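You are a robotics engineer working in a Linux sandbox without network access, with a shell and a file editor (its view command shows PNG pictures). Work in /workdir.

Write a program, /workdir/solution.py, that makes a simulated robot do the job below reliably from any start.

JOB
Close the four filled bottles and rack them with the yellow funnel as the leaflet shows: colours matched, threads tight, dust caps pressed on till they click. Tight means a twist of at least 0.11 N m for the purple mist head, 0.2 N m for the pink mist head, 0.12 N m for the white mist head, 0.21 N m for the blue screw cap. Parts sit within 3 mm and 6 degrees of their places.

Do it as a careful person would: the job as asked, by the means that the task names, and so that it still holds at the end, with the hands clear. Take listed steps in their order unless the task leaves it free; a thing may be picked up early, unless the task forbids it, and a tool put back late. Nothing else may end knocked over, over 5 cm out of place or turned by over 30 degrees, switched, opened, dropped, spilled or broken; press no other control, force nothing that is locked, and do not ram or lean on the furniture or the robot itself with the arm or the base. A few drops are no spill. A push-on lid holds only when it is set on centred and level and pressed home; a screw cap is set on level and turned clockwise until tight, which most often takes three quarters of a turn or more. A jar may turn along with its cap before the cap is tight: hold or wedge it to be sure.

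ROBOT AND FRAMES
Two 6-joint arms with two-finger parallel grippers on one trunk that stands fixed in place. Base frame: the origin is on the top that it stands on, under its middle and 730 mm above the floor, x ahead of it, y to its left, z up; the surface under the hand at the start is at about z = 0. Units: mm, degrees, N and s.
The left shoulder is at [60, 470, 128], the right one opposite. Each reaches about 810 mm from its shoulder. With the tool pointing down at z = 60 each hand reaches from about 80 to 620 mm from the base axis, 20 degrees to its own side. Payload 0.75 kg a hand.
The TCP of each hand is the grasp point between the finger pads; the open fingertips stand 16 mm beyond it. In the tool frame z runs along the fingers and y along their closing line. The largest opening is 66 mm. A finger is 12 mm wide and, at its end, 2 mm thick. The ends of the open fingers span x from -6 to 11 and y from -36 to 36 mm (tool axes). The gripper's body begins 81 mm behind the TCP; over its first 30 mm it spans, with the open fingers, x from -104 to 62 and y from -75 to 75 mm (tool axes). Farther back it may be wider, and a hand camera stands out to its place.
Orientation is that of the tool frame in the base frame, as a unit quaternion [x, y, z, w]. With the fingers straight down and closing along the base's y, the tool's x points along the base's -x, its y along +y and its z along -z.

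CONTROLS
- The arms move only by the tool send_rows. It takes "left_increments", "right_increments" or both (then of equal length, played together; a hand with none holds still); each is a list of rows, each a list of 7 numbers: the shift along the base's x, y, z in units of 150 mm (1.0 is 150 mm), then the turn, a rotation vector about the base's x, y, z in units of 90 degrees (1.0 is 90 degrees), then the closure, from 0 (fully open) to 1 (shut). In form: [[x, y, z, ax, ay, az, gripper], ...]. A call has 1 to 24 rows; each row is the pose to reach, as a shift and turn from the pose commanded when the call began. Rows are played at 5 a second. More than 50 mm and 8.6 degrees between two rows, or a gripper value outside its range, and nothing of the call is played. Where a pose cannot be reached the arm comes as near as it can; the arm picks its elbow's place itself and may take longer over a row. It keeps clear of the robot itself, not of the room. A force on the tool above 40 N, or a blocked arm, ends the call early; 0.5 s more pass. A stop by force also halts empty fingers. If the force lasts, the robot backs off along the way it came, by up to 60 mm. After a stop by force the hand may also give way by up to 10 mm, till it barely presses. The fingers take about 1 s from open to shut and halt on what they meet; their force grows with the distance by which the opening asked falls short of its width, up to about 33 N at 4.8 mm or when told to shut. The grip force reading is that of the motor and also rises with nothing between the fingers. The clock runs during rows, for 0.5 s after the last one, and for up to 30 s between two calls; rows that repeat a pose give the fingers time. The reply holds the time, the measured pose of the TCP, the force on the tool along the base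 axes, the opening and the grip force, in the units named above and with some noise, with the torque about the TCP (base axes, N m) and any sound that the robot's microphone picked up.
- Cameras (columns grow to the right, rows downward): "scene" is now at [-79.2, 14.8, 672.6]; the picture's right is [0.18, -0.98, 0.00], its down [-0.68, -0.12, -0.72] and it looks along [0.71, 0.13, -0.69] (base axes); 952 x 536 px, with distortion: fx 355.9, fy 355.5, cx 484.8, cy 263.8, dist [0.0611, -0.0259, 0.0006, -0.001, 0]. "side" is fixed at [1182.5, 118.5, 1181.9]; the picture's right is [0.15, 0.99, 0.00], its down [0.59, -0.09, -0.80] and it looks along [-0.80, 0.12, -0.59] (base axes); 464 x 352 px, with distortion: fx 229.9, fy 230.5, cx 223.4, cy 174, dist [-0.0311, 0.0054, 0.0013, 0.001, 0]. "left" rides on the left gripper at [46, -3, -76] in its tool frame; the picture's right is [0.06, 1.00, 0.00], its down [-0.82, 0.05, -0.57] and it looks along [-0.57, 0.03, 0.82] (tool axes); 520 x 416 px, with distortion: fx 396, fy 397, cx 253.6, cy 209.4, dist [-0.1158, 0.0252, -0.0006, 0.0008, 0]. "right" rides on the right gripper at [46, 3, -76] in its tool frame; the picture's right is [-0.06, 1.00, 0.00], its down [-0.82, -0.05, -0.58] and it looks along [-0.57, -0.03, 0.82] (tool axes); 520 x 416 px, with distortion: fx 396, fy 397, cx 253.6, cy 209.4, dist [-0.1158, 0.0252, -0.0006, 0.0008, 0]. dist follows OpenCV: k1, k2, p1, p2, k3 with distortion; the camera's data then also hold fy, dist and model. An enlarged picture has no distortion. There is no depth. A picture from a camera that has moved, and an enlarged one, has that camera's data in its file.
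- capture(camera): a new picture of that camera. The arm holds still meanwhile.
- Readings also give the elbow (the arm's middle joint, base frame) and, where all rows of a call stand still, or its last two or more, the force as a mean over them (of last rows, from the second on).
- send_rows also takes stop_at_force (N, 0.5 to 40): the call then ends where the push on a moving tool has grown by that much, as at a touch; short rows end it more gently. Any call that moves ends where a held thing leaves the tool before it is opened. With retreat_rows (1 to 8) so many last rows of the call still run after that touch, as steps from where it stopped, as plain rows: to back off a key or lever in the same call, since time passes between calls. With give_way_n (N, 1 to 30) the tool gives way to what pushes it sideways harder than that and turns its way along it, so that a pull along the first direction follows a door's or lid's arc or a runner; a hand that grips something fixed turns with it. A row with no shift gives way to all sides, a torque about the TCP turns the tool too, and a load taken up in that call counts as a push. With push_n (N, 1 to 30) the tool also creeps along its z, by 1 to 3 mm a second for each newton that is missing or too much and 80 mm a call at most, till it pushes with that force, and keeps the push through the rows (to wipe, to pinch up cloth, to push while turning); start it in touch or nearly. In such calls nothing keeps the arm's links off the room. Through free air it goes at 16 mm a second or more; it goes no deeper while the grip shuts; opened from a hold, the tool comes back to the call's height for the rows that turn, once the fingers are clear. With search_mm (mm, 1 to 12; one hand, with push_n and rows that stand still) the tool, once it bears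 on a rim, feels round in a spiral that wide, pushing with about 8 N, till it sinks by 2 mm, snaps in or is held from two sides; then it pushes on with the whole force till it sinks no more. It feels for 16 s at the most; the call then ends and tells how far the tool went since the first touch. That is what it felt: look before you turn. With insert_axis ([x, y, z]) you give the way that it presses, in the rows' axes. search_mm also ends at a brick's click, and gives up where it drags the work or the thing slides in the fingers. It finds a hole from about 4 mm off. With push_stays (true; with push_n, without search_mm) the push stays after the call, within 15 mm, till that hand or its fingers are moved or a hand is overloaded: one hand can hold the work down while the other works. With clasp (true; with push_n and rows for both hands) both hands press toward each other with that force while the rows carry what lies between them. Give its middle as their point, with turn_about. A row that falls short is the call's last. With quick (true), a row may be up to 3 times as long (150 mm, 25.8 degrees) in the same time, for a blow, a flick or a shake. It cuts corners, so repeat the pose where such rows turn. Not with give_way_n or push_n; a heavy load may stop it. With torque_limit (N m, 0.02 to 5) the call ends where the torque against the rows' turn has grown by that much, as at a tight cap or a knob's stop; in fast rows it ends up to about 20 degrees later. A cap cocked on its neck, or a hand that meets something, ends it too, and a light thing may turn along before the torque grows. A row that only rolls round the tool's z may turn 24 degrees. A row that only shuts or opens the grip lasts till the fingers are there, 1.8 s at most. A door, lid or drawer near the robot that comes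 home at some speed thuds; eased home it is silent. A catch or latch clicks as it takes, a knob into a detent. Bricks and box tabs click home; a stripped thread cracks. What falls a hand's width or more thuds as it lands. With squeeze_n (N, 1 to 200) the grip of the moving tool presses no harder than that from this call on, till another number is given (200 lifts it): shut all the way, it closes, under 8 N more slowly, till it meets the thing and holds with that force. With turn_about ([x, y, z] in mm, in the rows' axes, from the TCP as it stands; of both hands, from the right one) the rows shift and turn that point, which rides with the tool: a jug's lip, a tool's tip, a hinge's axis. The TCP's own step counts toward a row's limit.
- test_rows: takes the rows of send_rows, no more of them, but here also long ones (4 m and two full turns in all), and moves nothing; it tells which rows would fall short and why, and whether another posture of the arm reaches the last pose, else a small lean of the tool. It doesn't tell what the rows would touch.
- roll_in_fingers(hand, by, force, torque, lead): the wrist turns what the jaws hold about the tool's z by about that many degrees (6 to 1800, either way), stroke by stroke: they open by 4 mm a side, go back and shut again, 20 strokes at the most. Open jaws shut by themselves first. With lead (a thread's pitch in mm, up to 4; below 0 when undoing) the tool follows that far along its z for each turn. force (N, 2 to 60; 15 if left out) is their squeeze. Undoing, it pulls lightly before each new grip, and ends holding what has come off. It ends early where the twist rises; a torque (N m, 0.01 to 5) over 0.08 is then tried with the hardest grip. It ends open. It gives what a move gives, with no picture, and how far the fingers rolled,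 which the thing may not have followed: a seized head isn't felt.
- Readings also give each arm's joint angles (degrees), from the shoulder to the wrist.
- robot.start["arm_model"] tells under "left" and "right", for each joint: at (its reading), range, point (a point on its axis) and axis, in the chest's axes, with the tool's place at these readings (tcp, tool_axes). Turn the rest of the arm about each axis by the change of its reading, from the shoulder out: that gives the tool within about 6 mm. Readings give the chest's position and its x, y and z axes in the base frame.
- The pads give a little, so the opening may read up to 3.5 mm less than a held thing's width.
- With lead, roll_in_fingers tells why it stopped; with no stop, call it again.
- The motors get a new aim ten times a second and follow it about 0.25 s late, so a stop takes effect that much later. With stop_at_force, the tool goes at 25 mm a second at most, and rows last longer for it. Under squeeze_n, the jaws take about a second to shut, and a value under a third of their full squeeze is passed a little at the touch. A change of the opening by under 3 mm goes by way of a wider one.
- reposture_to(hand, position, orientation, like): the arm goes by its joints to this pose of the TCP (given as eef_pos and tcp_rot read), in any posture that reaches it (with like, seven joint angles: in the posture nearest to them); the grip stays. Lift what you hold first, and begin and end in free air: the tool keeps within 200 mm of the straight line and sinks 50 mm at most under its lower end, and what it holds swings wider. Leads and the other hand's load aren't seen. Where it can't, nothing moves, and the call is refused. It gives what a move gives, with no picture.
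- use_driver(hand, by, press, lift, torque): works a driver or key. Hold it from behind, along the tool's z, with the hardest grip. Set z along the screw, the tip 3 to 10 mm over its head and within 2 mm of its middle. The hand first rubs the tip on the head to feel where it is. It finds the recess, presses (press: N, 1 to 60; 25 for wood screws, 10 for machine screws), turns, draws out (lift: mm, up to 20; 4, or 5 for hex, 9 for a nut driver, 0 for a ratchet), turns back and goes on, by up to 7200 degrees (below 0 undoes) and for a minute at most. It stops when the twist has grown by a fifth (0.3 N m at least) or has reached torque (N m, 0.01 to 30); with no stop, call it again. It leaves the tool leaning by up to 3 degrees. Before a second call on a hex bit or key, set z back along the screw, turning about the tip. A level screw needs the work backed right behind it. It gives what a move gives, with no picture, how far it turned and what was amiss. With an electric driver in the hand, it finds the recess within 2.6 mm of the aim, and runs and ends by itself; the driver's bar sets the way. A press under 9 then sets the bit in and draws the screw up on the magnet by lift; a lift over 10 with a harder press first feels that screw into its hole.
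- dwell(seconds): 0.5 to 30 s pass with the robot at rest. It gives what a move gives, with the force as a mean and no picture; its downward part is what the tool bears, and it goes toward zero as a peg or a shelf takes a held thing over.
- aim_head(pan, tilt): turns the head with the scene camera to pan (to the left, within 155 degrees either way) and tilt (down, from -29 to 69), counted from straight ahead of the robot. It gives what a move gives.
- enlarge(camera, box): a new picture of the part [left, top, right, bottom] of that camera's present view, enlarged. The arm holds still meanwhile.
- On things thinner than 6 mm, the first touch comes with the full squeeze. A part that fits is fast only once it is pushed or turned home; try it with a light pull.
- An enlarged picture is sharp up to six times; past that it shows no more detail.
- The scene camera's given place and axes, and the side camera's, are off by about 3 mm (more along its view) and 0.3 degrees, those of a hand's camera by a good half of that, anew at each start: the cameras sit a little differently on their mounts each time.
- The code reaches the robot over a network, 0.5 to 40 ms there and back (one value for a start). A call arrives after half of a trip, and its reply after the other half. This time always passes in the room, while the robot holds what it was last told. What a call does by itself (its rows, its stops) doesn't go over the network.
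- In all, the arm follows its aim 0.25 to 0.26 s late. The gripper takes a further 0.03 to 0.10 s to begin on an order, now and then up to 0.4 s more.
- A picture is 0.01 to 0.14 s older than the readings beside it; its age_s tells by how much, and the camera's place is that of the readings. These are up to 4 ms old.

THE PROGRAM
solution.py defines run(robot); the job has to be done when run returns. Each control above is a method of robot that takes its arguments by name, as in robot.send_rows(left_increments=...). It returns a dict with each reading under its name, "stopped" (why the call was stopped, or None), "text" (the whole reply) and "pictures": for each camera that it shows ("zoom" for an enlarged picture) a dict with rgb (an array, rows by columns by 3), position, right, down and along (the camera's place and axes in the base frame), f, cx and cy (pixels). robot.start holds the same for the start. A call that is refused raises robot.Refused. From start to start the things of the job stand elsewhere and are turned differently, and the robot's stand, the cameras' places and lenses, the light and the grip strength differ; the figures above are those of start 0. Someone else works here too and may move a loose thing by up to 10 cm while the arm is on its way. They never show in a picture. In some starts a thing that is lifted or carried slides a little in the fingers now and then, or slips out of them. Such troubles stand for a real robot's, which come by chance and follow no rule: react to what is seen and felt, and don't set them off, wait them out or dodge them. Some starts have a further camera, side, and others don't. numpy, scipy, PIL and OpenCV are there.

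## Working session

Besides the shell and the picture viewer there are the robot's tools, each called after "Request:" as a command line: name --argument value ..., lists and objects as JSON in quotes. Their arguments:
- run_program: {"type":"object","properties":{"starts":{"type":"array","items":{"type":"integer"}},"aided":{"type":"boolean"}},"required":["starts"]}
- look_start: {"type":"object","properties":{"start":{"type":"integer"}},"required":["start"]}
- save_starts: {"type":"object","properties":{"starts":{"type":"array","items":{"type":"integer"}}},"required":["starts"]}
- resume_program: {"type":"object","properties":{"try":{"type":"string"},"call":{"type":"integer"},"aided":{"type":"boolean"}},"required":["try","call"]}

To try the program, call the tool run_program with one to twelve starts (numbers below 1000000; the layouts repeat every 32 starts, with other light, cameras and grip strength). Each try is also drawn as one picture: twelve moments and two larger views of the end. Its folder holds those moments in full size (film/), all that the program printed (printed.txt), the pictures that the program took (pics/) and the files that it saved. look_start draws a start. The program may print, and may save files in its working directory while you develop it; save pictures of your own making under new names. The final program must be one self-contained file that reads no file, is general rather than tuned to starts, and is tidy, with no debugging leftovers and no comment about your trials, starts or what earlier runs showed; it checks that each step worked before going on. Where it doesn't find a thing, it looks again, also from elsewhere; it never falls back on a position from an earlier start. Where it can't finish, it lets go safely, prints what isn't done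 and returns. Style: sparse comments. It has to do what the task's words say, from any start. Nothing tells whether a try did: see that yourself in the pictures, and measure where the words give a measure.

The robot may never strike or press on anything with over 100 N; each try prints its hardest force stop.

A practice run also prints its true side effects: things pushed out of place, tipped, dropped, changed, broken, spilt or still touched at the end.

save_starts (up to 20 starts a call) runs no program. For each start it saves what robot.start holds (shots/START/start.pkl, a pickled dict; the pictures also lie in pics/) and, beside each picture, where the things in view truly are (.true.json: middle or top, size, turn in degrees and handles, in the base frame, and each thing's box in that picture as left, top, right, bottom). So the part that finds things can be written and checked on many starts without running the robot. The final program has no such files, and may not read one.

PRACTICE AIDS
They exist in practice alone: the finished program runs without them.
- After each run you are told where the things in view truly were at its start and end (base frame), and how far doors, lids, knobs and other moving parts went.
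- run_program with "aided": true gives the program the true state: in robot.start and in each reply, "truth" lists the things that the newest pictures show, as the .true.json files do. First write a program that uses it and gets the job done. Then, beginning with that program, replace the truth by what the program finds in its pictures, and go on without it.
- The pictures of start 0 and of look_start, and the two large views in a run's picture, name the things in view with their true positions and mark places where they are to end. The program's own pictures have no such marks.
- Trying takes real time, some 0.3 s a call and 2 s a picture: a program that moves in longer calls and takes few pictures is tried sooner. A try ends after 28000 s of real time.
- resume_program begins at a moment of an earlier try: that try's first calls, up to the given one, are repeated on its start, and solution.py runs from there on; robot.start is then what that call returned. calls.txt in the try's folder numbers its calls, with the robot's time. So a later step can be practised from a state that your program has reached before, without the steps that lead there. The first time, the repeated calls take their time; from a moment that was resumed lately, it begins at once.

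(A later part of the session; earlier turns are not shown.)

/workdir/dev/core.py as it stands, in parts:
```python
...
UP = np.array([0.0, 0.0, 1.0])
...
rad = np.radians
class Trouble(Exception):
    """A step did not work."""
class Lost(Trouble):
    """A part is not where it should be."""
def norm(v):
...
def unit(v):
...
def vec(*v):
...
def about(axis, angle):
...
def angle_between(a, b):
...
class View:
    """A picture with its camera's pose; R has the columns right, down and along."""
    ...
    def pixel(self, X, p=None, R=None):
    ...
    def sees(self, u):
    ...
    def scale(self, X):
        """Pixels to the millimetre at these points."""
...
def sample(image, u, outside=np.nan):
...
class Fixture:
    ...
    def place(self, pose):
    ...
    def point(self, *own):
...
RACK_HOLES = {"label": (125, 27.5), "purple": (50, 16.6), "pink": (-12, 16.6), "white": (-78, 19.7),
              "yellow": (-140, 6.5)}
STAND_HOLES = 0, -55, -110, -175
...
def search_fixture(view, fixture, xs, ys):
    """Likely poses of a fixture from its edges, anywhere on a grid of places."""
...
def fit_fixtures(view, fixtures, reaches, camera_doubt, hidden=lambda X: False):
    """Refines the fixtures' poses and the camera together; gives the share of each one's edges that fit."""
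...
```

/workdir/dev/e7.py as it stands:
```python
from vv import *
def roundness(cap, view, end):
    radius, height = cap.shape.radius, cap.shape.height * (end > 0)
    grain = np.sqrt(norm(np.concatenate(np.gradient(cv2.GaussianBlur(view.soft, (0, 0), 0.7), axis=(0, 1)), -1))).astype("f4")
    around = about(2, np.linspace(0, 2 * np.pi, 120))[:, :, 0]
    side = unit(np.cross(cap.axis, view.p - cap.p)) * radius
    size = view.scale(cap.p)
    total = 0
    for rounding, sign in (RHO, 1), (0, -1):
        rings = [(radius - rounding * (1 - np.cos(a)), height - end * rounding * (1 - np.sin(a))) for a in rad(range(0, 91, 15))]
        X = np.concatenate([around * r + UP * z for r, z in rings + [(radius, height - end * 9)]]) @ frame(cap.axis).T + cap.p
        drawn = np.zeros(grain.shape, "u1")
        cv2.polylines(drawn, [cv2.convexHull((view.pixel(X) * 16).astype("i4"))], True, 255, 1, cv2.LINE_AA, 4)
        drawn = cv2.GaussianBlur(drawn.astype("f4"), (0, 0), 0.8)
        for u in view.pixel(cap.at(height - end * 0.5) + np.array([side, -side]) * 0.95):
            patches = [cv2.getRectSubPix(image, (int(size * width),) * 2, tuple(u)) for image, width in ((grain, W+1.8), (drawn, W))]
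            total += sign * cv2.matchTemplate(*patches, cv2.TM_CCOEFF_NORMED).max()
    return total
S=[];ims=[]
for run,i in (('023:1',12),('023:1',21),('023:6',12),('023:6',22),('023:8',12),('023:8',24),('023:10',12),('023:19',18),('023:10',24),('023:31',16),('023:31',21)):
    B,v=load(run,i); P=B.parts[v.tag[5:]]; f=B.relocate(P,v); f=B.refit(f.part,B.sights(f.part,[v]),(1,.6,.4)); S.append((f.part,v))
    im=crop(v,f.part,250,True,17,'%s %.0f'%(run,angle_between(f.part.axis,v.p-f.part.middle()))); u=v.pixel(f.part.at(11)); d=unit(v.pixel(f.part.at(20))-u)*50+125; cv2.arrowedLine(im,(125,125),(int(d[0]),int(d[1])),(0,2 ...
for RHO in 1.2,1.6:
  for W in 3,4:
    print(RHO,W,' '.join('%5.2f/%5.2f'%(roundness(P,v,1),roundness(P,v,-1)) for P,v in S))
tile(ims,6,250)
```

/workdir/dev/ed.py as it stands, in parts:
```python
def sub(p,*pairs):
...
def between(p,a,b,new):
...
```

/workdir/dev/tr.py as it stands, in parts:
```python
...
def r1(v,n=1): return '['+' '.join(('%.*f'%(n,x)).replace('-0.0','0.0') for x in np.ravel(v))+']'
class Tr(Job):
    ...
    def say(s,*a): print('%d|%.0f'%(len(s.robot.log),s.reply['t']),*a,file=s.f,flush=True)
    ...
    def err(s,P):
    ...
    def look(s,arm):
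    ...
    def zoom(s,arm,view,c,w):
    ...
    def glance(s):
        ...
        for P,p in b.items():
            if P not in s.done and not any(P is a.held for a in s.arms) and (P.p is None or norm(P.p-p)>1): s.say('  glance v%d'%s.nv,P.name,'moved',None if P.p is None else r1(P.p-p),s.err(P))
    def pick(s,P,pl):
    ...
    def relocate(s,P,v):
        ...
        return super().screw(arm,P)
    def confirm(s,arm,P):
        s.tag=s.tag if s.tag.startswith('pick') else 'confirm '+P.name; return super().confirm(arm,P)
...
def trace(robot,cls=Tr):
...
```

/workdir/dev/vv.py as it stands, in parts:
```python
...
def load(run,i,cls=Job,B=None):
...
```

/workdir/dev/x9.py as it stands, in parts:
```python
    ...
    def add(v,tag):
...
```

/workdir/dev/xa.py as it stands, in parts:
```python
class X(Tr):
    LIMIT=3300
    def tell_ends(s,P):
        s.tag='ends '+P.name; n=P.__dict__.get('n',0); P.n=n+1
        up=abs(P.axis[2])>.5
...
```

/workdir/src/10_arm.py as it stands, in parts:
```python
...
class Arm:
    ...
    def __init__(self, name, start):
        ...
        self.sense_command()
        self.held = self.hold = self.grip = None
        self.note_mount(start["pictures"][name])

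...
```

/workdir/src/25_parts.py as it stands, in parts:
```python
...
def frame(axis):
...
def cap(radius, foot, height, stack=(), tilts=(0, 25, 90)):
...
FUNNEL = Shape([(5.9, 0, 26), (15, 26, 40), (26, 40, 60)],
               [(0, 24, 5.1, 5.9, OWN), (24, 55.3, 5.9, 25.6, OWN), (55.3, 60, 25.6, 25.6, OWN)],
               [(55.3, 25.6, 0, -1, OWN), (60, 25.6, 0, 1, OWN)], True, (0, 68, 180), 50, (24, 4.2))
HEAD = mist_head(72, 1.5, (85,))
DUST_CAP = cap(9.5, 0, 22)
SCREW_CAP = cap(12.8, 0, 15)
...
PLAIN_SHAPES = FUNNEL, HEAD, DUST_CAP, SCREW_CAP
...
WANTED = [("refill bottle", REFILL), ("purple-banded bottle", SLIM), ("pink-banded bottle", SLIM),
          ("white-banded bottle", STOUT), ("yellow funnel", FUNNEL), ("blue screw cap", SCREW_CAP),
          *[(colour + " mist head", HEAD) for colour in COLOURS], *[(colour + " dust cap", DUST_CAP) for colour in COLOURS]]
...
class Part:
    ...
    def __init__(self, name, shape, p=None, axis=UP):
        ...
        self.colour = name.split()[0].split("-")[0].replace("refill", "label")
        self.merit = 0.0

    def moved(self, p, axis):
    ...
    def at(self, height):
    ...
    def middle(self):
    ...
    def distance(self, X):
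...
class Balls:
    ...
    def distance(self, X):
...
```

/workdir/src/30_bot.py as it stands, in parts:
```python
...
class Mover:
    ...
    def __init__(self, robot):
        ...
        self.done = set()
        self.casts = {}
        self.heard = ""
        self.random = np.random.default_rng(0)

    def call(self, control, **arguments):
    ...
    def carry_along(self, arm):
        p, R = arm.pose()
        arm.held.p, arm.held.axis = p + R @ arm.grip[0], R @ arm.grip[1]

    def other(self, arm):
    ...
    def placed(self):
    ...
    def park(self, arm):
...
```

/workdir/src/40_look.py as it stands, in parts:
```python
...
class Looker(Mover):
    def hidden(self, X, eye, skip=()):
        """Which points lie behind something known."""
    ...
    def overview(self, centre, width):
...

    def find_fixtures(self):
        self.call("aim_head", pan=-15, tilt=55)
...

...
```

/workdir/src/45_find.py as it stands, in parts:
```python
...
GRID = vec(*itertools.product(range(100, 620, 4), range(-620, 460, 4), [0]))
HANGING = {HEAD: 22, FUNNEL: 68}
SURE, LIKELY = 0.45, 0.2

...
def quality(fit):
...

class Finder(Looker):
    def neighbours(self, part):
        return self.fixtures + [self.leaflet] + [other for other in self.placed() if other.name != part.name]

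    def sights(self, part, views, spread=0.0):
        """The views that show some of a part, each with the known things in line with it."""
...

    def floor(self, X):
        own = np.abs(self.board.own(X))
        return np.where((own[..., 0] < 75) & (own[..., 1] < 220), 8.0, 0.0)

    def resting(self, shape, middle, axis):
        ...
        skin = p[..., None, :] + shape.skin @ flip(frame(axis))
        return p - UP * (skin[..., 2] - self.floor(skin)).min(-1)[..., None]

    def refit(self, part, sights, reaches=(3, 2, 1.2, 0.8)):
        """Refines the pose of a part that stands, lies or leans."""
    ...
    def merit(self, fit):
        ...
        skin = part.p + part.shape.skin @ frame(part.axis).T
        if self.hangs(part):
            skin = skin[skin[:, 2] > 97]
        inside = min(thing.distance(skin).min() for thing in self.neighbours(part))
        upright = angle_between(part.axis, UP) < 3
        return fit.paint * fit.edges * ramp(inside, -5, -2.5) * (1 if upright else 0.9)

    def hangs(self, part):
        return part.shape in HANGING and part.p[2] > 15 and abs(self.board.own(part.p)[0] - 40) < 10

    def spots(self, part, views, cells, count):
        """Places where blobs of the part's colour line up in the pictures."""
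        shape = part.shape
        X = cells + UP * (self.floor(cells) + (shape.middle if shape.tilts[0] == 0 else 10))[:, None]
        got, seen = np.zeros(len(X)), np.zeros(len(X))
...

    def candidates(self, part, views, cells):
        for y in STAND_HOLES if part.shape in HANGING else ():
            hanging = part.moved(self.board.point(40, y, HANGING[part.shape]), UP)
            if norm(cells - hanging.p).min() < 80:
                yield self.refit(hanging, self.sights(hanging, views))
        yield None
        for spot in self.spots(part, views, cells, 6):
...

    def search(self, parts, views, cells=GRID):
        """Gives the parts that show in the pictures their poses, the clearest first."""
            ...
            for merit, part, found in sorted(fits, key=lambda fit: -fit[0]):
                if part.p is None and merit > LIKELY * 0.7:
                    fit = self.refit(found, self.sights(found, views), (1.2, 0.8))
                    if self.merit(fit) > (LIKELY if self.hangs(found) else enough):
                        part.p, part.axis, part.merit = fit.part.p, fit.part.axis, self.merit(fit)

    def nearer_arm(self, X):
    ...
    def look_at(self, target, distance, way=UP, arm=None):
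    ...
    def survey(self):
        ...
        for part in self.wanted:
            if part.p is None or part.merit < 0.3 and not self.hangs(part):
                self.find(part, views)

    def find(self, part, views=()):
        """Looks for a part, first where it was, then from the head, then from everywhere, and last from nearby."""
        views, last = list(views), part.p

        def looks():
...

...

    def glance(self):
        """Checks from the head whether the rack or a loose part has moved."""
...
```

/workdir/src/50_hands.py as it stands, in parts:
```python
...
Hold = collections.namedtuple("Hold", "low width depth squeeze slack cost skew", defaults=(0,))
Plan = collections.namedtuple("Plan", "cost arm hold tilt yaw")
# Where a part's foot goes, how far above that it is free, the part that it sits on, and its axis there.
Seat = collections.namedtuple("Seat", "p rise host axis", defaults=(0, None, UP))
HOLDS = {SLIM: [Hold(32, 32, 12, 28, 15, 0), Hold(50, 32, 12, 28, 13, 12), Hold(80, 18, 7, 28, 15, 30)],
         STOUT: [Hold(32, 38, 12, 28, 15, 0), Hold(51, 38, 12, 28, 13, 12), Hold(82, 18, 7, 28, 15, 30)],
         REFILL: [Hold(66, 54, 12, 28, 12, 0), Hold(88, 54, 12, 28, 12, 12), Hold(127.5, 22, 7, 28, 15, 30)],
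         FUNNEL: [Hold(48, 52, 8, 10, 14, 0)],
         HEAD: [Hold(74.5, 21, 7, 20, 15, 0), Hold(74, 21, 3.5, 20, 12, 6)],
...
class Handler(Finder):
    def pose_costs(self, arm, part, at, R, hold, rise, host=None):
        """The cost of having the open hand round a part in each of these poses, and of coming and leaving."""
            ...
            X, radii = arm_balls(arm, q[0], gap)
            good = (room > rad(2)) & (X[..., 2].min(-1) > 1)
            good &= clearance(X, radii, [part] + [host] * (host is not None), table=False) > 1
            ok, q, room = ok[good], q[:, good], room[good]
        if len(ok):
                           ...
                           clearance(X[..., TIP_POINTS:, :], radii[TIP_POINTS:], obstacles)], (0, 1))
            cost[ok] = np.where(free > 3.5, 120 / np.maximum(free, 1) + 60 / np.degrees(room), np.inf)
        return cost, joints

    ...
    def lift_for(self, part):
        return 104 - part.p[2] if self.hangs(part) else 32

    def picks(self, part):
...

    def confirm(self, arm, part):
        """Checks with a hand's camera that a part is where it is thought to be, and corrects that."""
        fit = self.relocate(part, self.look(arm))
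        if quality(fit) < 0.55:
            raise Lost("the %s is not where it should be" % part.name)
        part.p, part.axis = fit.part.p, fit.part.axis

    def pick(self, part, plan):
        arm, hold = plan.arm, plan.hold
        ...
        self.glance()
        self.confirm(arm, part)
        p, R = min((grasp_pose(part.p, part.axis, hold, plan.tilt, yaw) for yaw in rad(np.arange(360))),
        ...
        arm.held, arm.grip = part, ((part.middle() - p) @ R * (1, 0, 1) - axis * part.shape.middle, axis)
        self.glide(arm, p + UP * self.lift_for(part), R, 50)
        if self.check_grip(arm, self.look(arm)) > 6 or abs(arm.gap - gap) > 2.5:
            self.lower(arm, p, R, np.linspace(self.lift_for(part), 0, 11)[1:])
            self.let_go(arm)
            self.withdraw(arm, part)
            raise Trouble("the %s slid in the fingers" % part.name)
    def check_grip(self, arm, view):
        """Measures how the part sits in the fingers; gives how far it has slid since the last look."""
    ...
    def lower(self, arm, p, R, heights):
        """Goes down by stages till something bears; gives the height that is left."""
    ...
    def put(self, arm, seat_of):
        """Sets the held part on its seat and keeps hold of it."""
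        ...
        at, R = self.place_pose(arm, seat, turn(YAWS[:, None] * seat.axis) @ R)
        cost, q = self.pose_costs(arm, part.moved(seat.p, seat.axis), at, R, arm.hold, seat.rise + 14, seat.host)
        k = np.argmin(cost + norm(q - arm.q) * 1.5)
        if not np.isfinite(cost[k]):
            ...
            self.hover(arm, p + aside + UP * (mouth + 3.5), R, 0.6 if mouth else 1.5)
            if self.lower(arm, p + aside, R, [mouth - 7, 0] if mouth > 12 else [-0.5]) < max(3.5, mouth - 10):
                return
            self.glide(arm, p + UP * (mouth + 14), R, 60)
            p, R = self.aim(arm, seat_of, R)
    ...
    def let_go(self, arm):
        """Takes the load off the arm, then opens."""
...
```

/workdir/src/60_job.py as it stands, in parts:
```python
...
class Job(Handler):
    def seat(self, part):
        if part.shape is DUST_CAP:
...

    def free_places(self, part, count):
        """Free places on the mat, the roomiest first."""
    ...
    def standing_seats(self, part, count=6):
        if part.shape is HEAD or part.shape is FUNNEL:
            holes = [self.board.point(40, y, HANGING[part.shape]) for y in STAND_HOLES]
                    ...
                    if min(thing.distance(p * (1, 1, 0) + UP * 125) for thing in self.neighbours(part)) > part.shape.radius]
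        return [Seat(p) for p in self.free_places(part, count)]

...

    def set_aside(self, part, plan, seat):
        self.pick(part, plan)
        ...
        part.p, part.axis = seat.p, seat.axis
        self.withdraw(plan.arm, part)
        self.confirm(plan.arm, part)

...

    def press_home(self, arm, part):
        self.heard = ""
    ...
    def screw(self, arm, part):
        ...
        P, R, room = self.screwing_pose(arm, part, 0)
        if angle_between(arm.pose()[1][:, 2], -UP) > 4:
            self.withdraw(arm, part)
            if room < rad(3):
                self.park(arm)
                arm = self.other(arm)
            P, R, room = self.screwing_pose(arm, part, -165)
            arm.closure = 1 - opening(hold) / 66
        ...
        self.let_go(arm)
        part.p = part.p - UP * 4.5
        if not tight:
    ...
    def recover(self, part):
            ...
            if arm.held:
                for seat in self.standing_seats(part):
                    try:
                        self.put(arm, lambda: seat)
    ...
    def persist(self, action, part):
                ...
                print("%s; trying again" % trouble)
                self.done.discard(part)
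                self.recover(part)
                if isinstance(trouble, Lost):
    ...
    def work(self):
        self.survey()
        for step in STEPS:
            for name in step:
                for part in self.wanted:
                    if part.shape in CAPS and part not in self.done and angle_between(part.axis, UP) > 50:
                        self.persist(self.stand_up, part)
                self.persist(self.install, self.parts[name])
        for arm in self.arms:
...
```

```bash
cd /workdir && sed -n '141,$p' src/20_view.py; grep -h "rack moved" runs/023_start*/out.txt | awk '{print $(NF-2),$(NF-1),$NF}' | sort | uniq -c | sort -k1nr | head -30 | tr '\n' ';'
```

```text
                enter, leave = np.maximum(enter, np.minimum(a, b)), np.minimum(leave, np.maximum(a, b))
            hidden |= enter < leave
        return hidden


RACK_HOLES = {"label": (125, 27.5), "purple": (50, 16.6), "pink": (-12, 16.6), "white": (-78, 19.7),
              "yellow": (-140, 6.5)}
STAND_HOLES = 0, -55, -110, -175


def make_rack():
    labels = [outline(-36, -24, y - 15, y + 15, 32, 4, -1) for y in (50, -12, -78)]
    holes = [hole(4, y, 31.3, radius + 0.6) for y, radius in RACK_HOLES.values()]
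    return Fixture([outline(-40, 40, -165, 165, 32)] + labels + holes, [(-40, 40, -165, 165, 0, 32)])


def make_board():
    edges = [outline(-74.5, 74.5, -219.7, 219.7, 7.4, 6), outline(22, 58, -210, 30, 93.8)]
    return Fixture(edges, [(-75, 75, -220, 220, 0, 8), (22, 58, -210, 30, 82, 94),
                           (22, 58, 22, 30, 0, 82), (22, 58, -210, -202, 0, 82)])


def make_leaflet():
    return Fixture([outline(0, 300, -210, 210, 0, 12)], [(0, 300, -210, 210, -12, 0)], rad(-61))


def edge_normals(view, edges, p=None, R=None):
    X, bright, along = edges[:, 0], edges[:, 1], edges[:, 2]
    u = view.pixel(X, p, R)
    n = unit((view.pixel(X + along, p, R) - u)[:, ::-1] * (1, -1))
    return u, n * np.sign(np.sum((view.pixel(X + bright, p, R) - u) * n, 1))[:, None]


def peak(slope, steps, reach, cap, favour=1.0):
    """Offset and height of the best peak in each row of slope."""
    slope = np.nan_to_num(slope, nan=1e6)
    is_peak = (slope[:, 1:-1] >= slope[:, 2:]) & (slope[:, 1:-1] > slope[:, :-2]) & (slope[:, 1:-1] < 1e5)
    worth = (np.minimum(slope, cap) * favour)[:, 1:-1] * np.exp(-0.5 * (steps[1:-1] / reach) ** 2)
    i = np.argmax(np.where(is_peak, worth, -1), 1) + 1
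    rows = np.arange(len(slope))
    a, b, c = slope[rows, i - 1], slope[rows, i], slope[rows, i + 1]
    shift = np.clip(0.5 * (a - c) / np.minimum(a - 2 * b + c, -1e-6), -1, 1)
    return steps[i] + shift * (steps[1] - steps[0]), np.where(is_peak[rows, i - 1], b, 0)


def edge_offsets(view, u, n, reach):
    steps = np.arange(-reach - 1, reach + 1.01, 0.5)
    profile = sample(view.grey, u[:, None] + n[:, None] * steps[:, None])
    level = np.nan_to_num(profile, nan=255).mean(1, keepdims=True) + 20
    offset, height = peak((profile[:, 2:] - profile[:, :-2]) / level, steps[1:-1], reach, 0.2)
    return offset, (height > 0.025) & view.sees(u + n * offset[:, None])


def robust_step(J, offset, scale, prior, pull, noise):
    step = np.zeros(J.shape[1])
    for _ in range(6):
        miss = offset - J @ step
        JW = J.T / (1 + (miss / scale) ** 2) ** 2 / noise ** 2
        step = np.linalg.solve(JW @ J + prior, JW @ offset + prior @ pull)
    return step, JW @ J, miss


def gradients(grey, blur):
    soft = cv2.GaussianBlur(np.log(grey + 25), (0, 0), blur)
    return np.dstack([cv2.Sobel(soft, cv2.CV_32F, 1, 0), cv2.Sobel(soft, cv2.CV_32F, 0, 1)]) / 8


def edge_support(slope, u, n):
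    return np.clip(np.sum(sample(slope, u, 0) * n, -1), -0.02, 0.04)


def best_apart(scores, places, apart, count):
    """Indices of the best scores whose places lie some way from each other."""
    scores, chosen = np.array(scores, float), []
    while len(chosen) < count and np.isfinite(scores.max()):
        chosen.append(scores.argmax())
        scores[norm(places - places[chosen[-1]]) < apart] = -np.inf
    return chosen


def likely_turns(view, edges):
    """Turns of the camera, up to some degrees, that lay the edges well on the picture."""
    slope = gradients(view.grey, 2.5) * (1 - view.blocked[..., None])
    u, n = edge_normals(view, edges)
    near = np.flatnonzero((u > -80).all(1) & (u < view.size + 80).all(1))[::3]
    pan = np.arange(-12, 12.1, 0.75)
    turns = rad(list(itertools.product(pan, pan, np.arange(-10, 10.1, 2))))
    R = view.R @ turn(turns)
    support = edge_support(slope, view.pixel(edges[near, 0], None, R), n[near]) @ (edges[near, 2, :2] ** 2)
    return R[best_apart(np.sqrt(support.clip(0)).sum(1), turns * (1, 1, 0.4), rad(2), 8)]


def locate_camera(view, edges, doubt, reaches):
    """Moves the view's camera till the edges fit. Gives the information gained, how many edges fit,
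    how many should, and the share of the expected information that they give in the worst direction."""
    prior, start_p, start_R = np.linalg.inv(doubt), view.expected[0], view.expected[1]
    for reach in reaches:
        u, n = edge_normals(view, edges)
        offset, good = edge_offsets(view, u, n, reach)
        steps = np.diag([0.1] * 3 + [1e-3] * 3)
        shifted = view.pixel(edges[:, 0], view.p + steps[:, None, :3], turn(steps[:, 3:]) @ view.R)
        J = np.sum((shifted - u) * n, 2).T / np.diag(steps)
        pull = np.r_[start_p - view.p, turn_of(start_R @ view.R.T)]
        step, information, miss = robust_step(J[good], offset[good], reach / 4, prior, pull, 1.0)
        view.p, view.R = view.p + step[:3], turn(step[3:]) @ view.R
    fitting, seen = J[good][np.abs(miss) < 0.7], J[view.sees(u)]
    share = eigh(fitting.T @ fitting + prior, seen.T @ seen + prior, eigvals_only=True)[0]
    return information, len(fitting), len(seen), share


def search_fixture(view, fixture, xs, ys):
    """Likely poses of a fixture from its edges, anywhere on a grid of places."""
    slope = gradients(view.grey, 2)
    places = vec(*itertools.product(xs, ys, [0]))
    poses, scores = [], []
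    for yaw in rad(np.arange(-21, 21.1, 3)):
        fixture.place(vec(0, 0, yaw))
        edges = fixture.edges[::max(1, len(fixture.edges) // 50) | 1]
        X = places[:, None] + edges[:, 0]
        u = view.pixel(X)
        n = unit(view.pixel(X + edges[:, 1]) - u)
        scores.append(np.sqrt((edge_support(slope, u, n) @ edges[:, 2, 1::-1] ** 2).clip(0)).sum(1))
        poses.append(places + UP * yaw)
    poses = np.concatenate(poses)
    return poses[best_apart(np.concatenate(scores), poses[:, :2], 20, 4)]


def fit_fixtures(view, fixtures, reaches, camera_doubt, hidden=lambda X: False):
    """Refines the fixtures' poses and the camera together; gives the share of each one's edges that fit."""
    sizes = np.r_[vec(3, 3, 3, *rad([0.3] * 3)) * camera_doubt, [20, 20, 0.2] * len(fixtures)]
    owner = np.concatenate([[k] * len(f.edges) for k, f in enumerate(fixtures)])
    shown = ~np.asarray(hidden(np.concatenate([f.edges[:, 0] for f in fixtures])))
    moved = np.zeros(len(sizes))
    for reach in reaches:
        edges = np.concatenate([f.edges for f in fixtures])
        X = edges[:, 0]
        u, n = edge_normals(view, edges)
        offset, good = edge_offsets(view, u, n, reach)
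        good &= shown
        columns = [view.pixel(X, view.p + e[:3], turn(e[3:]) @ view.R) for e in np.diag(sizes[:6] * 0.01)]
        for k, f in enumerate(fixtures):
            for shift in (0.2, 0, 0), (0, 0.2, 0), np.cross(UP, X - f.p) * 0.002:
                columns.append(view.pixel(X + (owner == k)[:, None] * shift))
        J = np.sum((np.array(columns) - u) * n, 2).T / (sizes * 0.01)
        step, _, miss = robust_step(J[good], offset[good], reach / 4, np.diag(sizes ** -2.0), -moved, 1.0)
        moved += step
        view.p, view.R = view.p + step[:3], turn(step[3:6]) @ view.R
        for k, f in enumerate(fixtures):
            f.place(f.pose + step[6 + 3 * k:9 + 3 * k])
    return [np.sum((np.abs(miss) < 0.8) & (owner[good] == k)) / len(f.edges) for k, f in enumerate(fixtures)]


      1 [0.1 1.7 0.0];
```

```bash
cd /workdir && cat > /tmp/ed1.py <<'E'
from ed import *
F='src/45_find.py'
sub(F,
('''HANGING = {HEAD: 22, FUNNEL: 68}
''','''# Where a part's foot goes, how far above that it is free, the part that it sits on, and its axis there.
Seat = collections.namedtuple("Seat", "p rise host axis", defaults=(0, None, UP))
HANGING = {HEAD: 22, FUNNEL: 68}
SINK = {HEAD: 4.5, SCREW_CAP: 4.5, DUST_CAP: 6}
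'''),
('''class Finder(Looker):
''','''def roundness(cap, view, end):
    """How much better the outline of a lying cap fits a rounded than a sharp rim at one end."""
    radius, height, size = cap.shape.radius, cap.shape.height * (end > 0), view.scale(cap.p)
    slopes = np.gradient(cv2.GaussianBlur(view.soft, (0, 0), 0.7), axis=(0, 1))
    edges = np.sqrt(norm(np.concatenate(slopes, -1))).astype("f4")
    around = about(2, np.linspace(0, 2 * np.pi, 120))[:, :, 0] @ frame(cap.axis).T
    side = unit(np.cross(cap.axis, view.p - cap.p)) * (radius - 0.5)
    total = 0
    for rounding, sign in (1.5, 1), (0, -1):
        rings = [(rounding * (1 - np.cos(a)), rounding * (1 - np.sin(a))) for a in rad(range(0, 91, 15))] + [(0, 9)]
        u = view.pixel(np.concatenate([around * (radius - r) + cap.at(height - end * z) for r, z in rings]))
        drawn = cv2.polylines(np.zeros(edges.shape, "u1"), [cv2.convexHull((u * 16).astype("i4"))], True, 255, 1, cv2.LINE_AA, 4)
        drawn = cv2.GaussianBlur(drawn.astype("f4"), (0, 0), 0.8)
        for corner in view.pixel(cap.at(height - end * 0.5) + np.array([side, -side])).clip(0, view.size - 1):
            patches = [cv2.getRectSubPix(image, (int(size * width),) * 2, tuple(corner))
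                       for image, width in ((edges, 4.8), (drawn, 3))]
            total += sign * cv2.matchTemplate(*patches, cv2.TM_CCOEFF_NORMED).max()
    return total


def hollowness(cap, view, end):
    """How plainly an inner rim shows at one end of a cap."""
    around = about(2, np.linspace(0, 2 * np.pi, 40))[:, :, 0] @ frame(cap.axis).T * cap.shape.radius
    rings = cap.at(cap.shape.height * (end > 0)) + around * np.linspace(0.55, 0.92, 7)[:, None, None]
    tones = sample(view.tones, view.pixel(rings), 0)
    return np.median(norm(tones[2:] - tones[:-2]).max(0))


class Finder(Looker):
    def seat(self, part):
        """Where the leaflet has the part; None if what it goes on is not ready."""
        if part.shape in SINK:
            name, height, rise = {DUST_CAP: (part.colour + " mist head", 92, 13), SCREW_CAP: ("refill bottle", -7.5, 7.5),
                                  HEAD: (part.colour + "-banded bottle", -79.5, 79.5)}[part.shape]
            host = self.parts[name]
            return Seat(host.at(height % host.shape.height), rise, host) if host in self.done else None
        floor = 10 if part.shape is FUNNEL else 8
        return Seat(self.rack.point(4, RACK_HOLES[part.colour][0], floor), 32 - floor)

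    def stand_holes(self, part):
        height = HANGING.get(part.shape)
        return [Seat(self.board.point(40, y, height), 94 - height) for y in STAND_HOLES if height]

    def berths(self, part):
        """The seats in which a part is sunk in something else."""
        seat = self.seat(part) if part.name in dict(WANTED) else None
        sinks = {0, SINK.get(part.shape, 0)} if seat else ()
        return self.stand_holes(part) + [seat._replace(p=seat.p - UP * sink, rise=seat.rise + sink) for sink in sinks]

    def berth(self, part):
        near = [seat for seat in self.berths(part) if norm(seat.p - part.p) < 8 and part.axis[2] > 0.97]
        return min(near, key=lambda seat: norm(seat.p - part.p), default=None)

'''),
('''    def floor(self, X):
        own = np.abs(self.board.own(X))
        return np.where((own[..., 0] < 75) & (own[..., 1] < 220), 8.0, 0.0)
''','''    def floor(self, shape, X):
        on_mat = (np.abs(self.board.own(X)[..., :2]) < (75, 220)).all(-1)
        on_rack = (np.abs(self.rack.own(X)[..., :2]) < (36, 161)).all(-1) & (shape in PLAIN_SHAPES)
        return 8.0 * on_mat + 32.0 * on_rack
'''),
('self.floor(skin)','self.floor(shape, skin)'),('self.floor(cells)','self.floor(shape, cells)'),
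('''        if self.hangs(part):
            skin = skin[skin[:, 2] > 97]
        inside = min(thing.distance(skin).min() for thing in self.neighbours(part))
''','''        inside = 0 if self.berth(part) else min(thing.distance(skin).min() for thing in self.neighbours(part))
'''),
('''    def hangs(self, part):
        return part.shape in HANGING and part.p[2] > 15 and abs(self.board.own(part.p)[0] - 40) < 10

''',''),
('''        for y in STAND_HOLES if part.shape in HANGING else ():
            hanging = part.moved(self.board.point(40, y, HANGING[part.shape]), UP)
            if norm(cells - hanging.p).min() < 80:
                yield self.refit(hanging, self.sights(hanging, views))
''','''        for seat in self.berths(part):
            taken = any(norm(other.p - seat.p) < 8 for other in self.placed())
            if norm(cells[:, :2] - seat.p[:2]).min() < 10 and not taken:
                seated = part.moved(seat.p, UP)
                yield self.refit(seated, self.sights(seated, views))
'''),
('''                if part.p is None and merit > LIKELY * 0.7:
''','''                if part.p is None and merit > LIKELY * 0.7 and all(norm(other.p - found.p) > 8 for other in self.placed()):
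'''),
('(LIKELY if self.hangs(found) else enough)','(LIKELY if self.berth(found) else enough)'),
('part.merit < 0.3 and not self.hangs(part)','part.merit < 0.3 and not self.berth(part)'),
('''        views, last = list(views), part.p
''','''        views, last, part.ends_known = list(views), part.p, False
'''))
between(F,'    def glance(self):',None,'''    def follow_rack(self, view):
        rack, before = self.rack, self.rack.pose
        racked = [(part, rack.own(part.p)) for part in self.placed() if self.seated(part)]

        def fit():
            X = rack.edges[:, 0]
            shown = np.mean(view.sees(view.pixel(X)) & ~self.hidden(X, view.p))
            return fit_fixtures(view, [rack], (5, 3, 2, 2), 0.01, lambda X: self.hidden(X, view.p))[0], shown

        share, shown = fit()
        if shown > 0.35 and share < 0.3 * shown:
            self.find_fixture(self.scene_view(), rack, np.arange(-112, 113, 8) + before[0])
            share, shown = fit()
        if share < max(0.2, 0.4 * shown) or norm((rack.pose - before) * (1, 1, 150)) < 0.5:
            rack.place(before)
        for part, own in racked:
            part.p = rack.point(*own)

    def seated(self, part):
        """Whether the part is on the seat that the leaflet gives it."""
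        berth = self.berth(part)
        return bool(berth) and abs(self.rack.own(berth.p)[0]) < 20 and all(part is not arm.held for arm in self.arms)

    def glance(self):
        """Checks from the head whether the rack or a loose part has moved."""
        view = self.overview((self.rack.p + self.board.p) / 2 + (20, 0, 30), 800)
        self.follow_rack(view)
        for part in self.placed():
            if self.berth(part) or any(part is arm.held for arm in self.arms):
                continue
            fit = self.refit(part, self.sights(part, [view]), (2, 1))
            if fit.seen > 0.7 and fit.paint < 0.15:
                old = part.p, part.axis
                part.p = None
                self.search([part], [view], GRID[norm(GRID - old[0] * (1, 1, 0)) < 140])
                if part.p is None:
                    part.p, part.axis = old
                else:
                    part.ends_known = False

    def confirm(self, part, view):
        """Checks in a view that a part is where it is thought to be, and corrects that."""
        fit = self.relocate(part, view)
        if quality(fit) < 0.55:
            raise Lost("the %s is not where it should be" % part.name)
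        part.p, part.axis = fit.part.p, fit.part.axis

    def tell_ends(self, cap):
        """Looks at a cap from nearby, and turns its axis round if that points to the open end."""
        by_outline = cap.shape is DUST_CAP and abs(cap.axis[2]) < 0.6
        ways = {end: unit(cap.axis * end + UP * 1.1) for end in (1, -1)}
        end = max(ways, key=lambda end: cap.axis[2] * end - self.hidden(cap.middle() + cap.axis * end * 8,
                                                                         cap.middle() + ways[end] * 240, [cap]))
        view = self.look_at(cap.middle(), 240, unit(UP - cap.axis * cap.axis[2]) if by_outline else ways[end])
        self.confirm(cap, view)
        view = self.zoom(self.nearer_arm(cap.middle()), view, cap.middle(), 52)
        seen = self.refit(cap, self.sights(cap, [view]), (1.5, 1, 0.6, 0.4)).part
        self.dbg = (roundness(seen, view, 1), roundness(seen, view, -1), hollowness(seen, view, end), end)  # DEV
        if (roundness(seen, view, 1) < roundness(seen, view, -1) if by_outline else
                (hollowness(seen, view, end) > 0.15) == (end > 0)):
            cap.p, cap.axis = cap.at(cap.shape.height), -cap.axis
        cap.ends_known = True
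''')
sub('src/25_parts.py',('        self.merit = 0.0\n','        self.merit, self.ends_known = 0.0, False\n'))
between('src/40_look.py','    def find_fixtures(self):',None,'''    def scene_view(self):
        view = View(self.call("capture", camera="scene")["pictures"]["scene"])
        if self.scene:
            view.p, view.R = self.scene.p, self.scene.R
        return view

    def find_fixtures(self):
        self.call("aim_head", pan=-15, tilt=55)
        self.call("dwell", seconds=0.5)
        scene = self.scene = self.scene_view()
        shares = [self.find_fixture(scene, fixture, range(100, 600, 8)) for fixture in self.fixtures]
        view = self.overview((self.rack.p + self.board.p) / 2 + (20, 0, 20), 800)
        fit_fixtures(view, self.fixtures, (10, 6, 3, 2, 2), 1)
        scene.p, scene.R = view.p, view.R
        scene.grey = cv2.morphologyEx(scene.grey, cv2.MORPH_CLOSE, np.ones((5, 5)))
        if min(*shares, self.find_fixture(scene, self.leaflet, range(300, 700, 8))) < 0.3:
            raise Trouble("the rack, the stand or the leaflet is not in view")

    def find_fixture(self, view, fixture, xs):
        fits = []
        for pose in search_fixture(view, fixture, xs, range(-450, 450, 8)):
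            fixture.place(pose)
            fits.append((fit_fixtures(view, [fixture], (7, 7, 5, 3, 2), 0.01)[0], fixture.pose))
        share, pose = max(fits, key=lambda fit: fit[0])
        fixture.place(pose)
        return share
''')
sub('src/30_bot.py',('        self.casts = {}\n','        self.scene, self.casts = None, {}\n'))
sub('src/10_arm.py',('self.held = self.hold = self.grip = None','self.held = self.hold = self.grip = self.origin = None'))
H='src/50_hands.py'
sub(H,
('''# Where a part's foot goes, how far above that it is free, the part that it sits on, and its axis there.
Seat = collections.namedtuple("Seat", "p rise host axis", defaults=(0, None, UP))
''',''),
('Hold(48, 52, 8, 10, 14, 0)','Hold(48, 51.5, 8, 18, 14, 0)'),
('''    def pose_costs(self, arm, part, at, R, hold, rise, host=None):''','''    def pose_costs(self, arm, part, at, R, hold, rise, host=None, margin=1.0):'''),
('good = (room > rad(2)) & (X[..., 2].min(-1) > 1)','good = (room > rad(2) * margin) & (X[..., 2].min(-1) > margin)'),
('table=False) > 1\n','table=False) > 2 * margin - 1\n'),
('np.where(free > 3.5, 120','np.where(free > 3.5 * margin, 120'),
('''        return 104 - part.p[2] if self.hangs(part) else 32
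''','''        berth = self.berth(part)
        return max(berth.rise + 10, 32) if berth else 32
'''),
('''    def confirm(self, arm, part):
        """Checks with a hand's camera that a part is where it is thought to be, and corrects that."""
        fit = self.relocate(part, self.look(arm))
        if quality(fit) < 0.55:
            raise Lost("the %s is not where it should be" % part.name)
        part.p, part.axis = fit.part.p, fit.part.axis

''',''),
('self.confirm(arm, part)','self.confirm(part, self.look(arm))'),
('''        p, R = arm.pose()
        axis = unit(part.axis''','''        (p, R), lift = arm.pose(), self.lift_for(part)
        arm.origin = self.berth(part) or Seat(part.p, axis=part.axis)
        axis = unit(part.axis'''),
('p + UP * self.lift_for(part), R, 50)','p + UP * lift, R, 50)'),
('''np.linspace(self.lift_for(part), 0, 11)[1:])
            self.let_go(arm)
''','''np.linspace(lift, 0, 11)[1:])
            self.let_go(arm)
            part.p, part.axis = arm.origin.p, arm.origin.axis
'''),
('seat.rise + 14, seat.host)\n        k =','seat.rise + 14, seat.host, 0.3)\n        k ='),
('''            if self.lower(arm, p + aside, R, [mouth - 7, 0] if mouth > 12 else [-0.5]) < max(3.5, mouth - 10):
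                return
''','''            home = self.lower(arm, p + aside, R, [mouth - 7, 0] if mouth > 12 else [-0.5]) < max(3.5, mouth - 10)
            if home and (part.shape is not FUNNEL or self.check_grip(arm, self.look(arm)) < 5):
                return
'''))
J='src/60_job.py'
between(J,'    def seat(self, part):','    def free_places','')
between(J,'        if part.shape is HEAD or part.shape is FUNNEL:','        return [Seat(p) for p in self.free','''        if part.shape in HANGING:
            return [seat for seat in self.stand_holes(part) if part.shape.radius <
                    min(thing.distance(seat.p * (1, 1, 0) + UP * 125) for thing in self.neighbours(part))]
''')
between(J,'        self.withdraw(plan.arm, part)\n','    def press_home','''        part.ends_known &= seat.axis[2] < 0.5
        self.withdraw(plan.arm, part)
        self.confirm(part, self.look(plan.arm))

    def stand_up(self, cap):
        """Stands a cap that lies or is upside down on its open end; tells whether that could be done."""
        for _ in range(6):
            if not cap.ends_known:
                self.tell_ends(cap)
            if angle_between(cap.axis, UP) < 50:
                return True
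            way = (self.first_plan(cap, self.standing_seats(cap))
                   or self.first_plan(cap, self.lying_seats(cap), lambda c: self.first_plan(c, self.standing_seats(c, 2))))
            if way is None:
                return False
            self.set_aside(cap, *way)
        return False

    def bring(self, part):
        """Takes a part to its seat; gives the hand, which still holds it."""
        if part.shape in CAPS and not self.stand_up(part):
            raise Trouble("no hand can stand the %s up" % part.name)
        plan = self.plan(part, self.seat(part))
        if plan is None:
            way = self.first_plan(part, self.standing_seats(part), lambda moved: self.plan(moved, self.seat(part)))
            if way is None:
                raise Trouble("no hand can take the %s" % part.name)
            self.set_aside(part, *way)
            return self.bring(part)
        self.pick(part, plan)
        self.put(plan.arm, lambda: self.seat(part))
        return plan.arm

    def install(self, part):
        arm = self.nearer_arm(part.p)
        if part.shape is DUST_CAP or not self.seated(part):
            arm = self.bring(part)
            if part.shape is DUST_CAP:
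                self.press_home(arm, part)
            self.let_go(arm)
            part.p, part.axis = self.seat(part).p - UP * SINK[DUST_CAP] * (part.shape is DUST_CAP), UP
        elif part.name not in TIGHT:
            self.done.add(part)
            return
        if part.name in TIGHT:
            arm = self.screw(arm, part)
        self.withdraw(arm, part)
        self.glance()
        self.confirm(part, self.look(arm))
        self.done.add(part)

''')
sub(J,('''        if angle_between(arm.pose()[1][:, 2], -UP) > 4:
            self.withdraw(arm, part)
            if room < rad(3):
                self.park(arm)
                arm = self.other(arm)
''','''        near = norm(arm.pose()[0] - P) < 20
        if not near or angle_between(arm.pose()[1][:, 2], -UP) > 4:
            if near:
                self.withdraw(arm, part)
            if room < rad(3):
                arm = self.other(arm)
            self.park(self.other(arm))
'''),
('part.p = part.p - UP * 4.5','part.p = self.seat(part).p - UP * SINK[part.shape]'),
('''                for seat in self.standing_seats(part):
                    try:''','''                for seat in self.standing_seats(part)[:3] + [arm.origin]:
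                    try:'''),
('                self.done.discard(part)\n',''),
('''        for step in STEPS:
            for name in step:
                for part in self.wanted:
                    if part.shape in CAPS and part not in self.done and angle_between(part.axis, UP) > 50:
                        self.persist(self.stand_up, part)
                self.persist''','''        for step in STEPS:
            for part in self.wanted:
                if part.shape in CAPS and part not in self.done and angle_between(part.axis, UP) > 50:
                    self.persist(self.stand_up, part)
            for name in step:
                self.persist'''))
T='dev/tr.py'
between(T,'    def confirm(s,arm,P):','    def set_aside','''    def confirm(s,P,v):
        return super().confirm(P,v)
    def withdraw(s,arm,P):
        s.tag='confirm '+P.name; return super().withdraw(arm,P)
    def tell_ends(s,P):
        s.tag='ends '+P.name; a=P.axis; super().tell_ends(P); s.say(' ends',P.name,'v%d'%s.nv,'FLIP' if a@P.axis<0 else 'keep',r1(P.axis),r1(s.dbg,2),s.err(P))
''')
sub(T,("            if P not in s.done and not any","            if P not in s.done and P.p is not None and not s.seated(P) and not any"))
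open('/workdir/dev/xa.py','w').write('''class X(Tr):
    LIMIT=3600
def run(robot): trace(robot,X)
''')
E
./py /tmp/ed1.py && ./build.sh dev/rec.py dev/tr.py dev/xa.py && grep -n "hangs" src/*.py dev/tr.py; cat dev/pl2.py; sed -n 1,27p dev/x9.py | head -5; ls runs/021_start34
```

```text
from pl import *
for s in [int(a) for a in sys.argv[1:]]:
  B=world(s)
  for P in B.wanted:
    if P.p is not None and angle_between(P.axis,UP)>60:
      c=P.at(P.shape.height/2); out=[]; t0=time.time()
      for h in range(0,360,45):
        P.axis=about(2,rad(h))@vec(1,0,0); P.p=c-P.axis*P.shape.height/2
        w=B.first_plan(P,B.standing_seats(P)); r='S'
        if not w: w=B.first_plan(P,B.lying_seats(P),lambda c:B.first_plan(c,B.standing_seats(c,2))); r='L'
        out.append('%d:%s'%(h,r+show(w[0])+('h%.0f'%np.degrees(np.arctan2(*w[1].axis[1::-1])) if r=='L' else '') if w else 'FAIL'))
      print(s,P.name,c[:2].round(),'yb',B.rack.p[1],'%.0fs'%(time.time()-t0),*out,flush=True)
def run(robot):
    robot=Rec(robot).fill(); B=X(robot); L,A=B.arms; B.f=open('out.txt','w'); V=[]; T0=time.time()
    def add(v,tag):
        V.append(dict(tag=tag,rgb=v.rgb,p=v.p,R=v.R,f=v.f,c=v.c,dist=v.dist,tool=getattr(v,'tool',None),arm=getattr(getattr(v,'arm',None),'name',None),fit=getattr(v,'fit',None),
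            arms={a.name:dict(q=a.q,gap=a.gap,errors=a.errors,mount=(a.mount_p,a.mount_R)) for a in B.arms}))
cache.pkl
calls.txt
film
film.png
log.pkl
out.txt
pics
printed.txt
solution.py
survey.pkl
```

```bash
cd /workdir && cat > dev/e8.py <<'E'
from vv import *
# survey regression on dumps: e8.py RUN:START ...
for run in sys.argv[1:]:
    B=None; V=[]; tr={}
    for i in range(2,11):
        B,v=load(run,i,B=B); V.append(v); tr.update(v.d['truth'])
    for P in B.parts.values(): P.p=None
    t0=time.time(); B.search(B.parts.values(),V)
    print(run,'%.0fs'%(time.time()-t0),' '.join('%s%s:%s'%(P.name[:3],P.name.split()[-1][0].upper(),'MISS' if P.p is None else '%.2f/%.0f'%(P.merit,norm(P.at(P.shape.height/2)-vec(*tr[P.name]['centre'])-v.d['off']))) for P in B.wanted),len(B.placed()),flush=True)
E
(./py dev/e8.py 023:14 023:31 & ./py dev/e8.py 023:11 023:4; wait)
```

```text
023:11 14s refB:0.34/1 purB:0.62/1 pinB:0.53/1 whiB:0.65/2 yelF:0.55/1 bluC:0.81/1 purH:0.79/1 pinH:0.63/1 whiH:0.28/1 purC:0.73/1 pinC:0.77/0 whiC:0.47/1 18
023:14 16s refB:0.45/1 purB:0.46/1 pinB:0.56/1 whiB:0.57/0 yelF:0.35/1 bluC:0.73/0 purH:0.71/0 pinH:0.66/1 whiH:0.26/1 purC:0.66/1 pinC:0.50/1 whiC:0.72/1 18
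023:4 16s refB:0.35/0 purB:0.65/1 pinB:0.65/1 whiB:0.71/1 yelF:0.48/1 bluC:0.85/1 purH:0.75/1 pinH:0.65/1 whiH:0.28/1 purC:0.65/0 pinC:0.75/1 whiC:0.62/1 18
023:31 25s refB:0.31/1 purB:MISS pinB:0.31/1 whiB:MISS yelF:0.40/0 bluC:0.62/1 purH:0.77/1 pinH:0.64/1 whiH:0.29/1 purC:0.79/1 pinC:0.73/2 whiC:0.74/2 16
```

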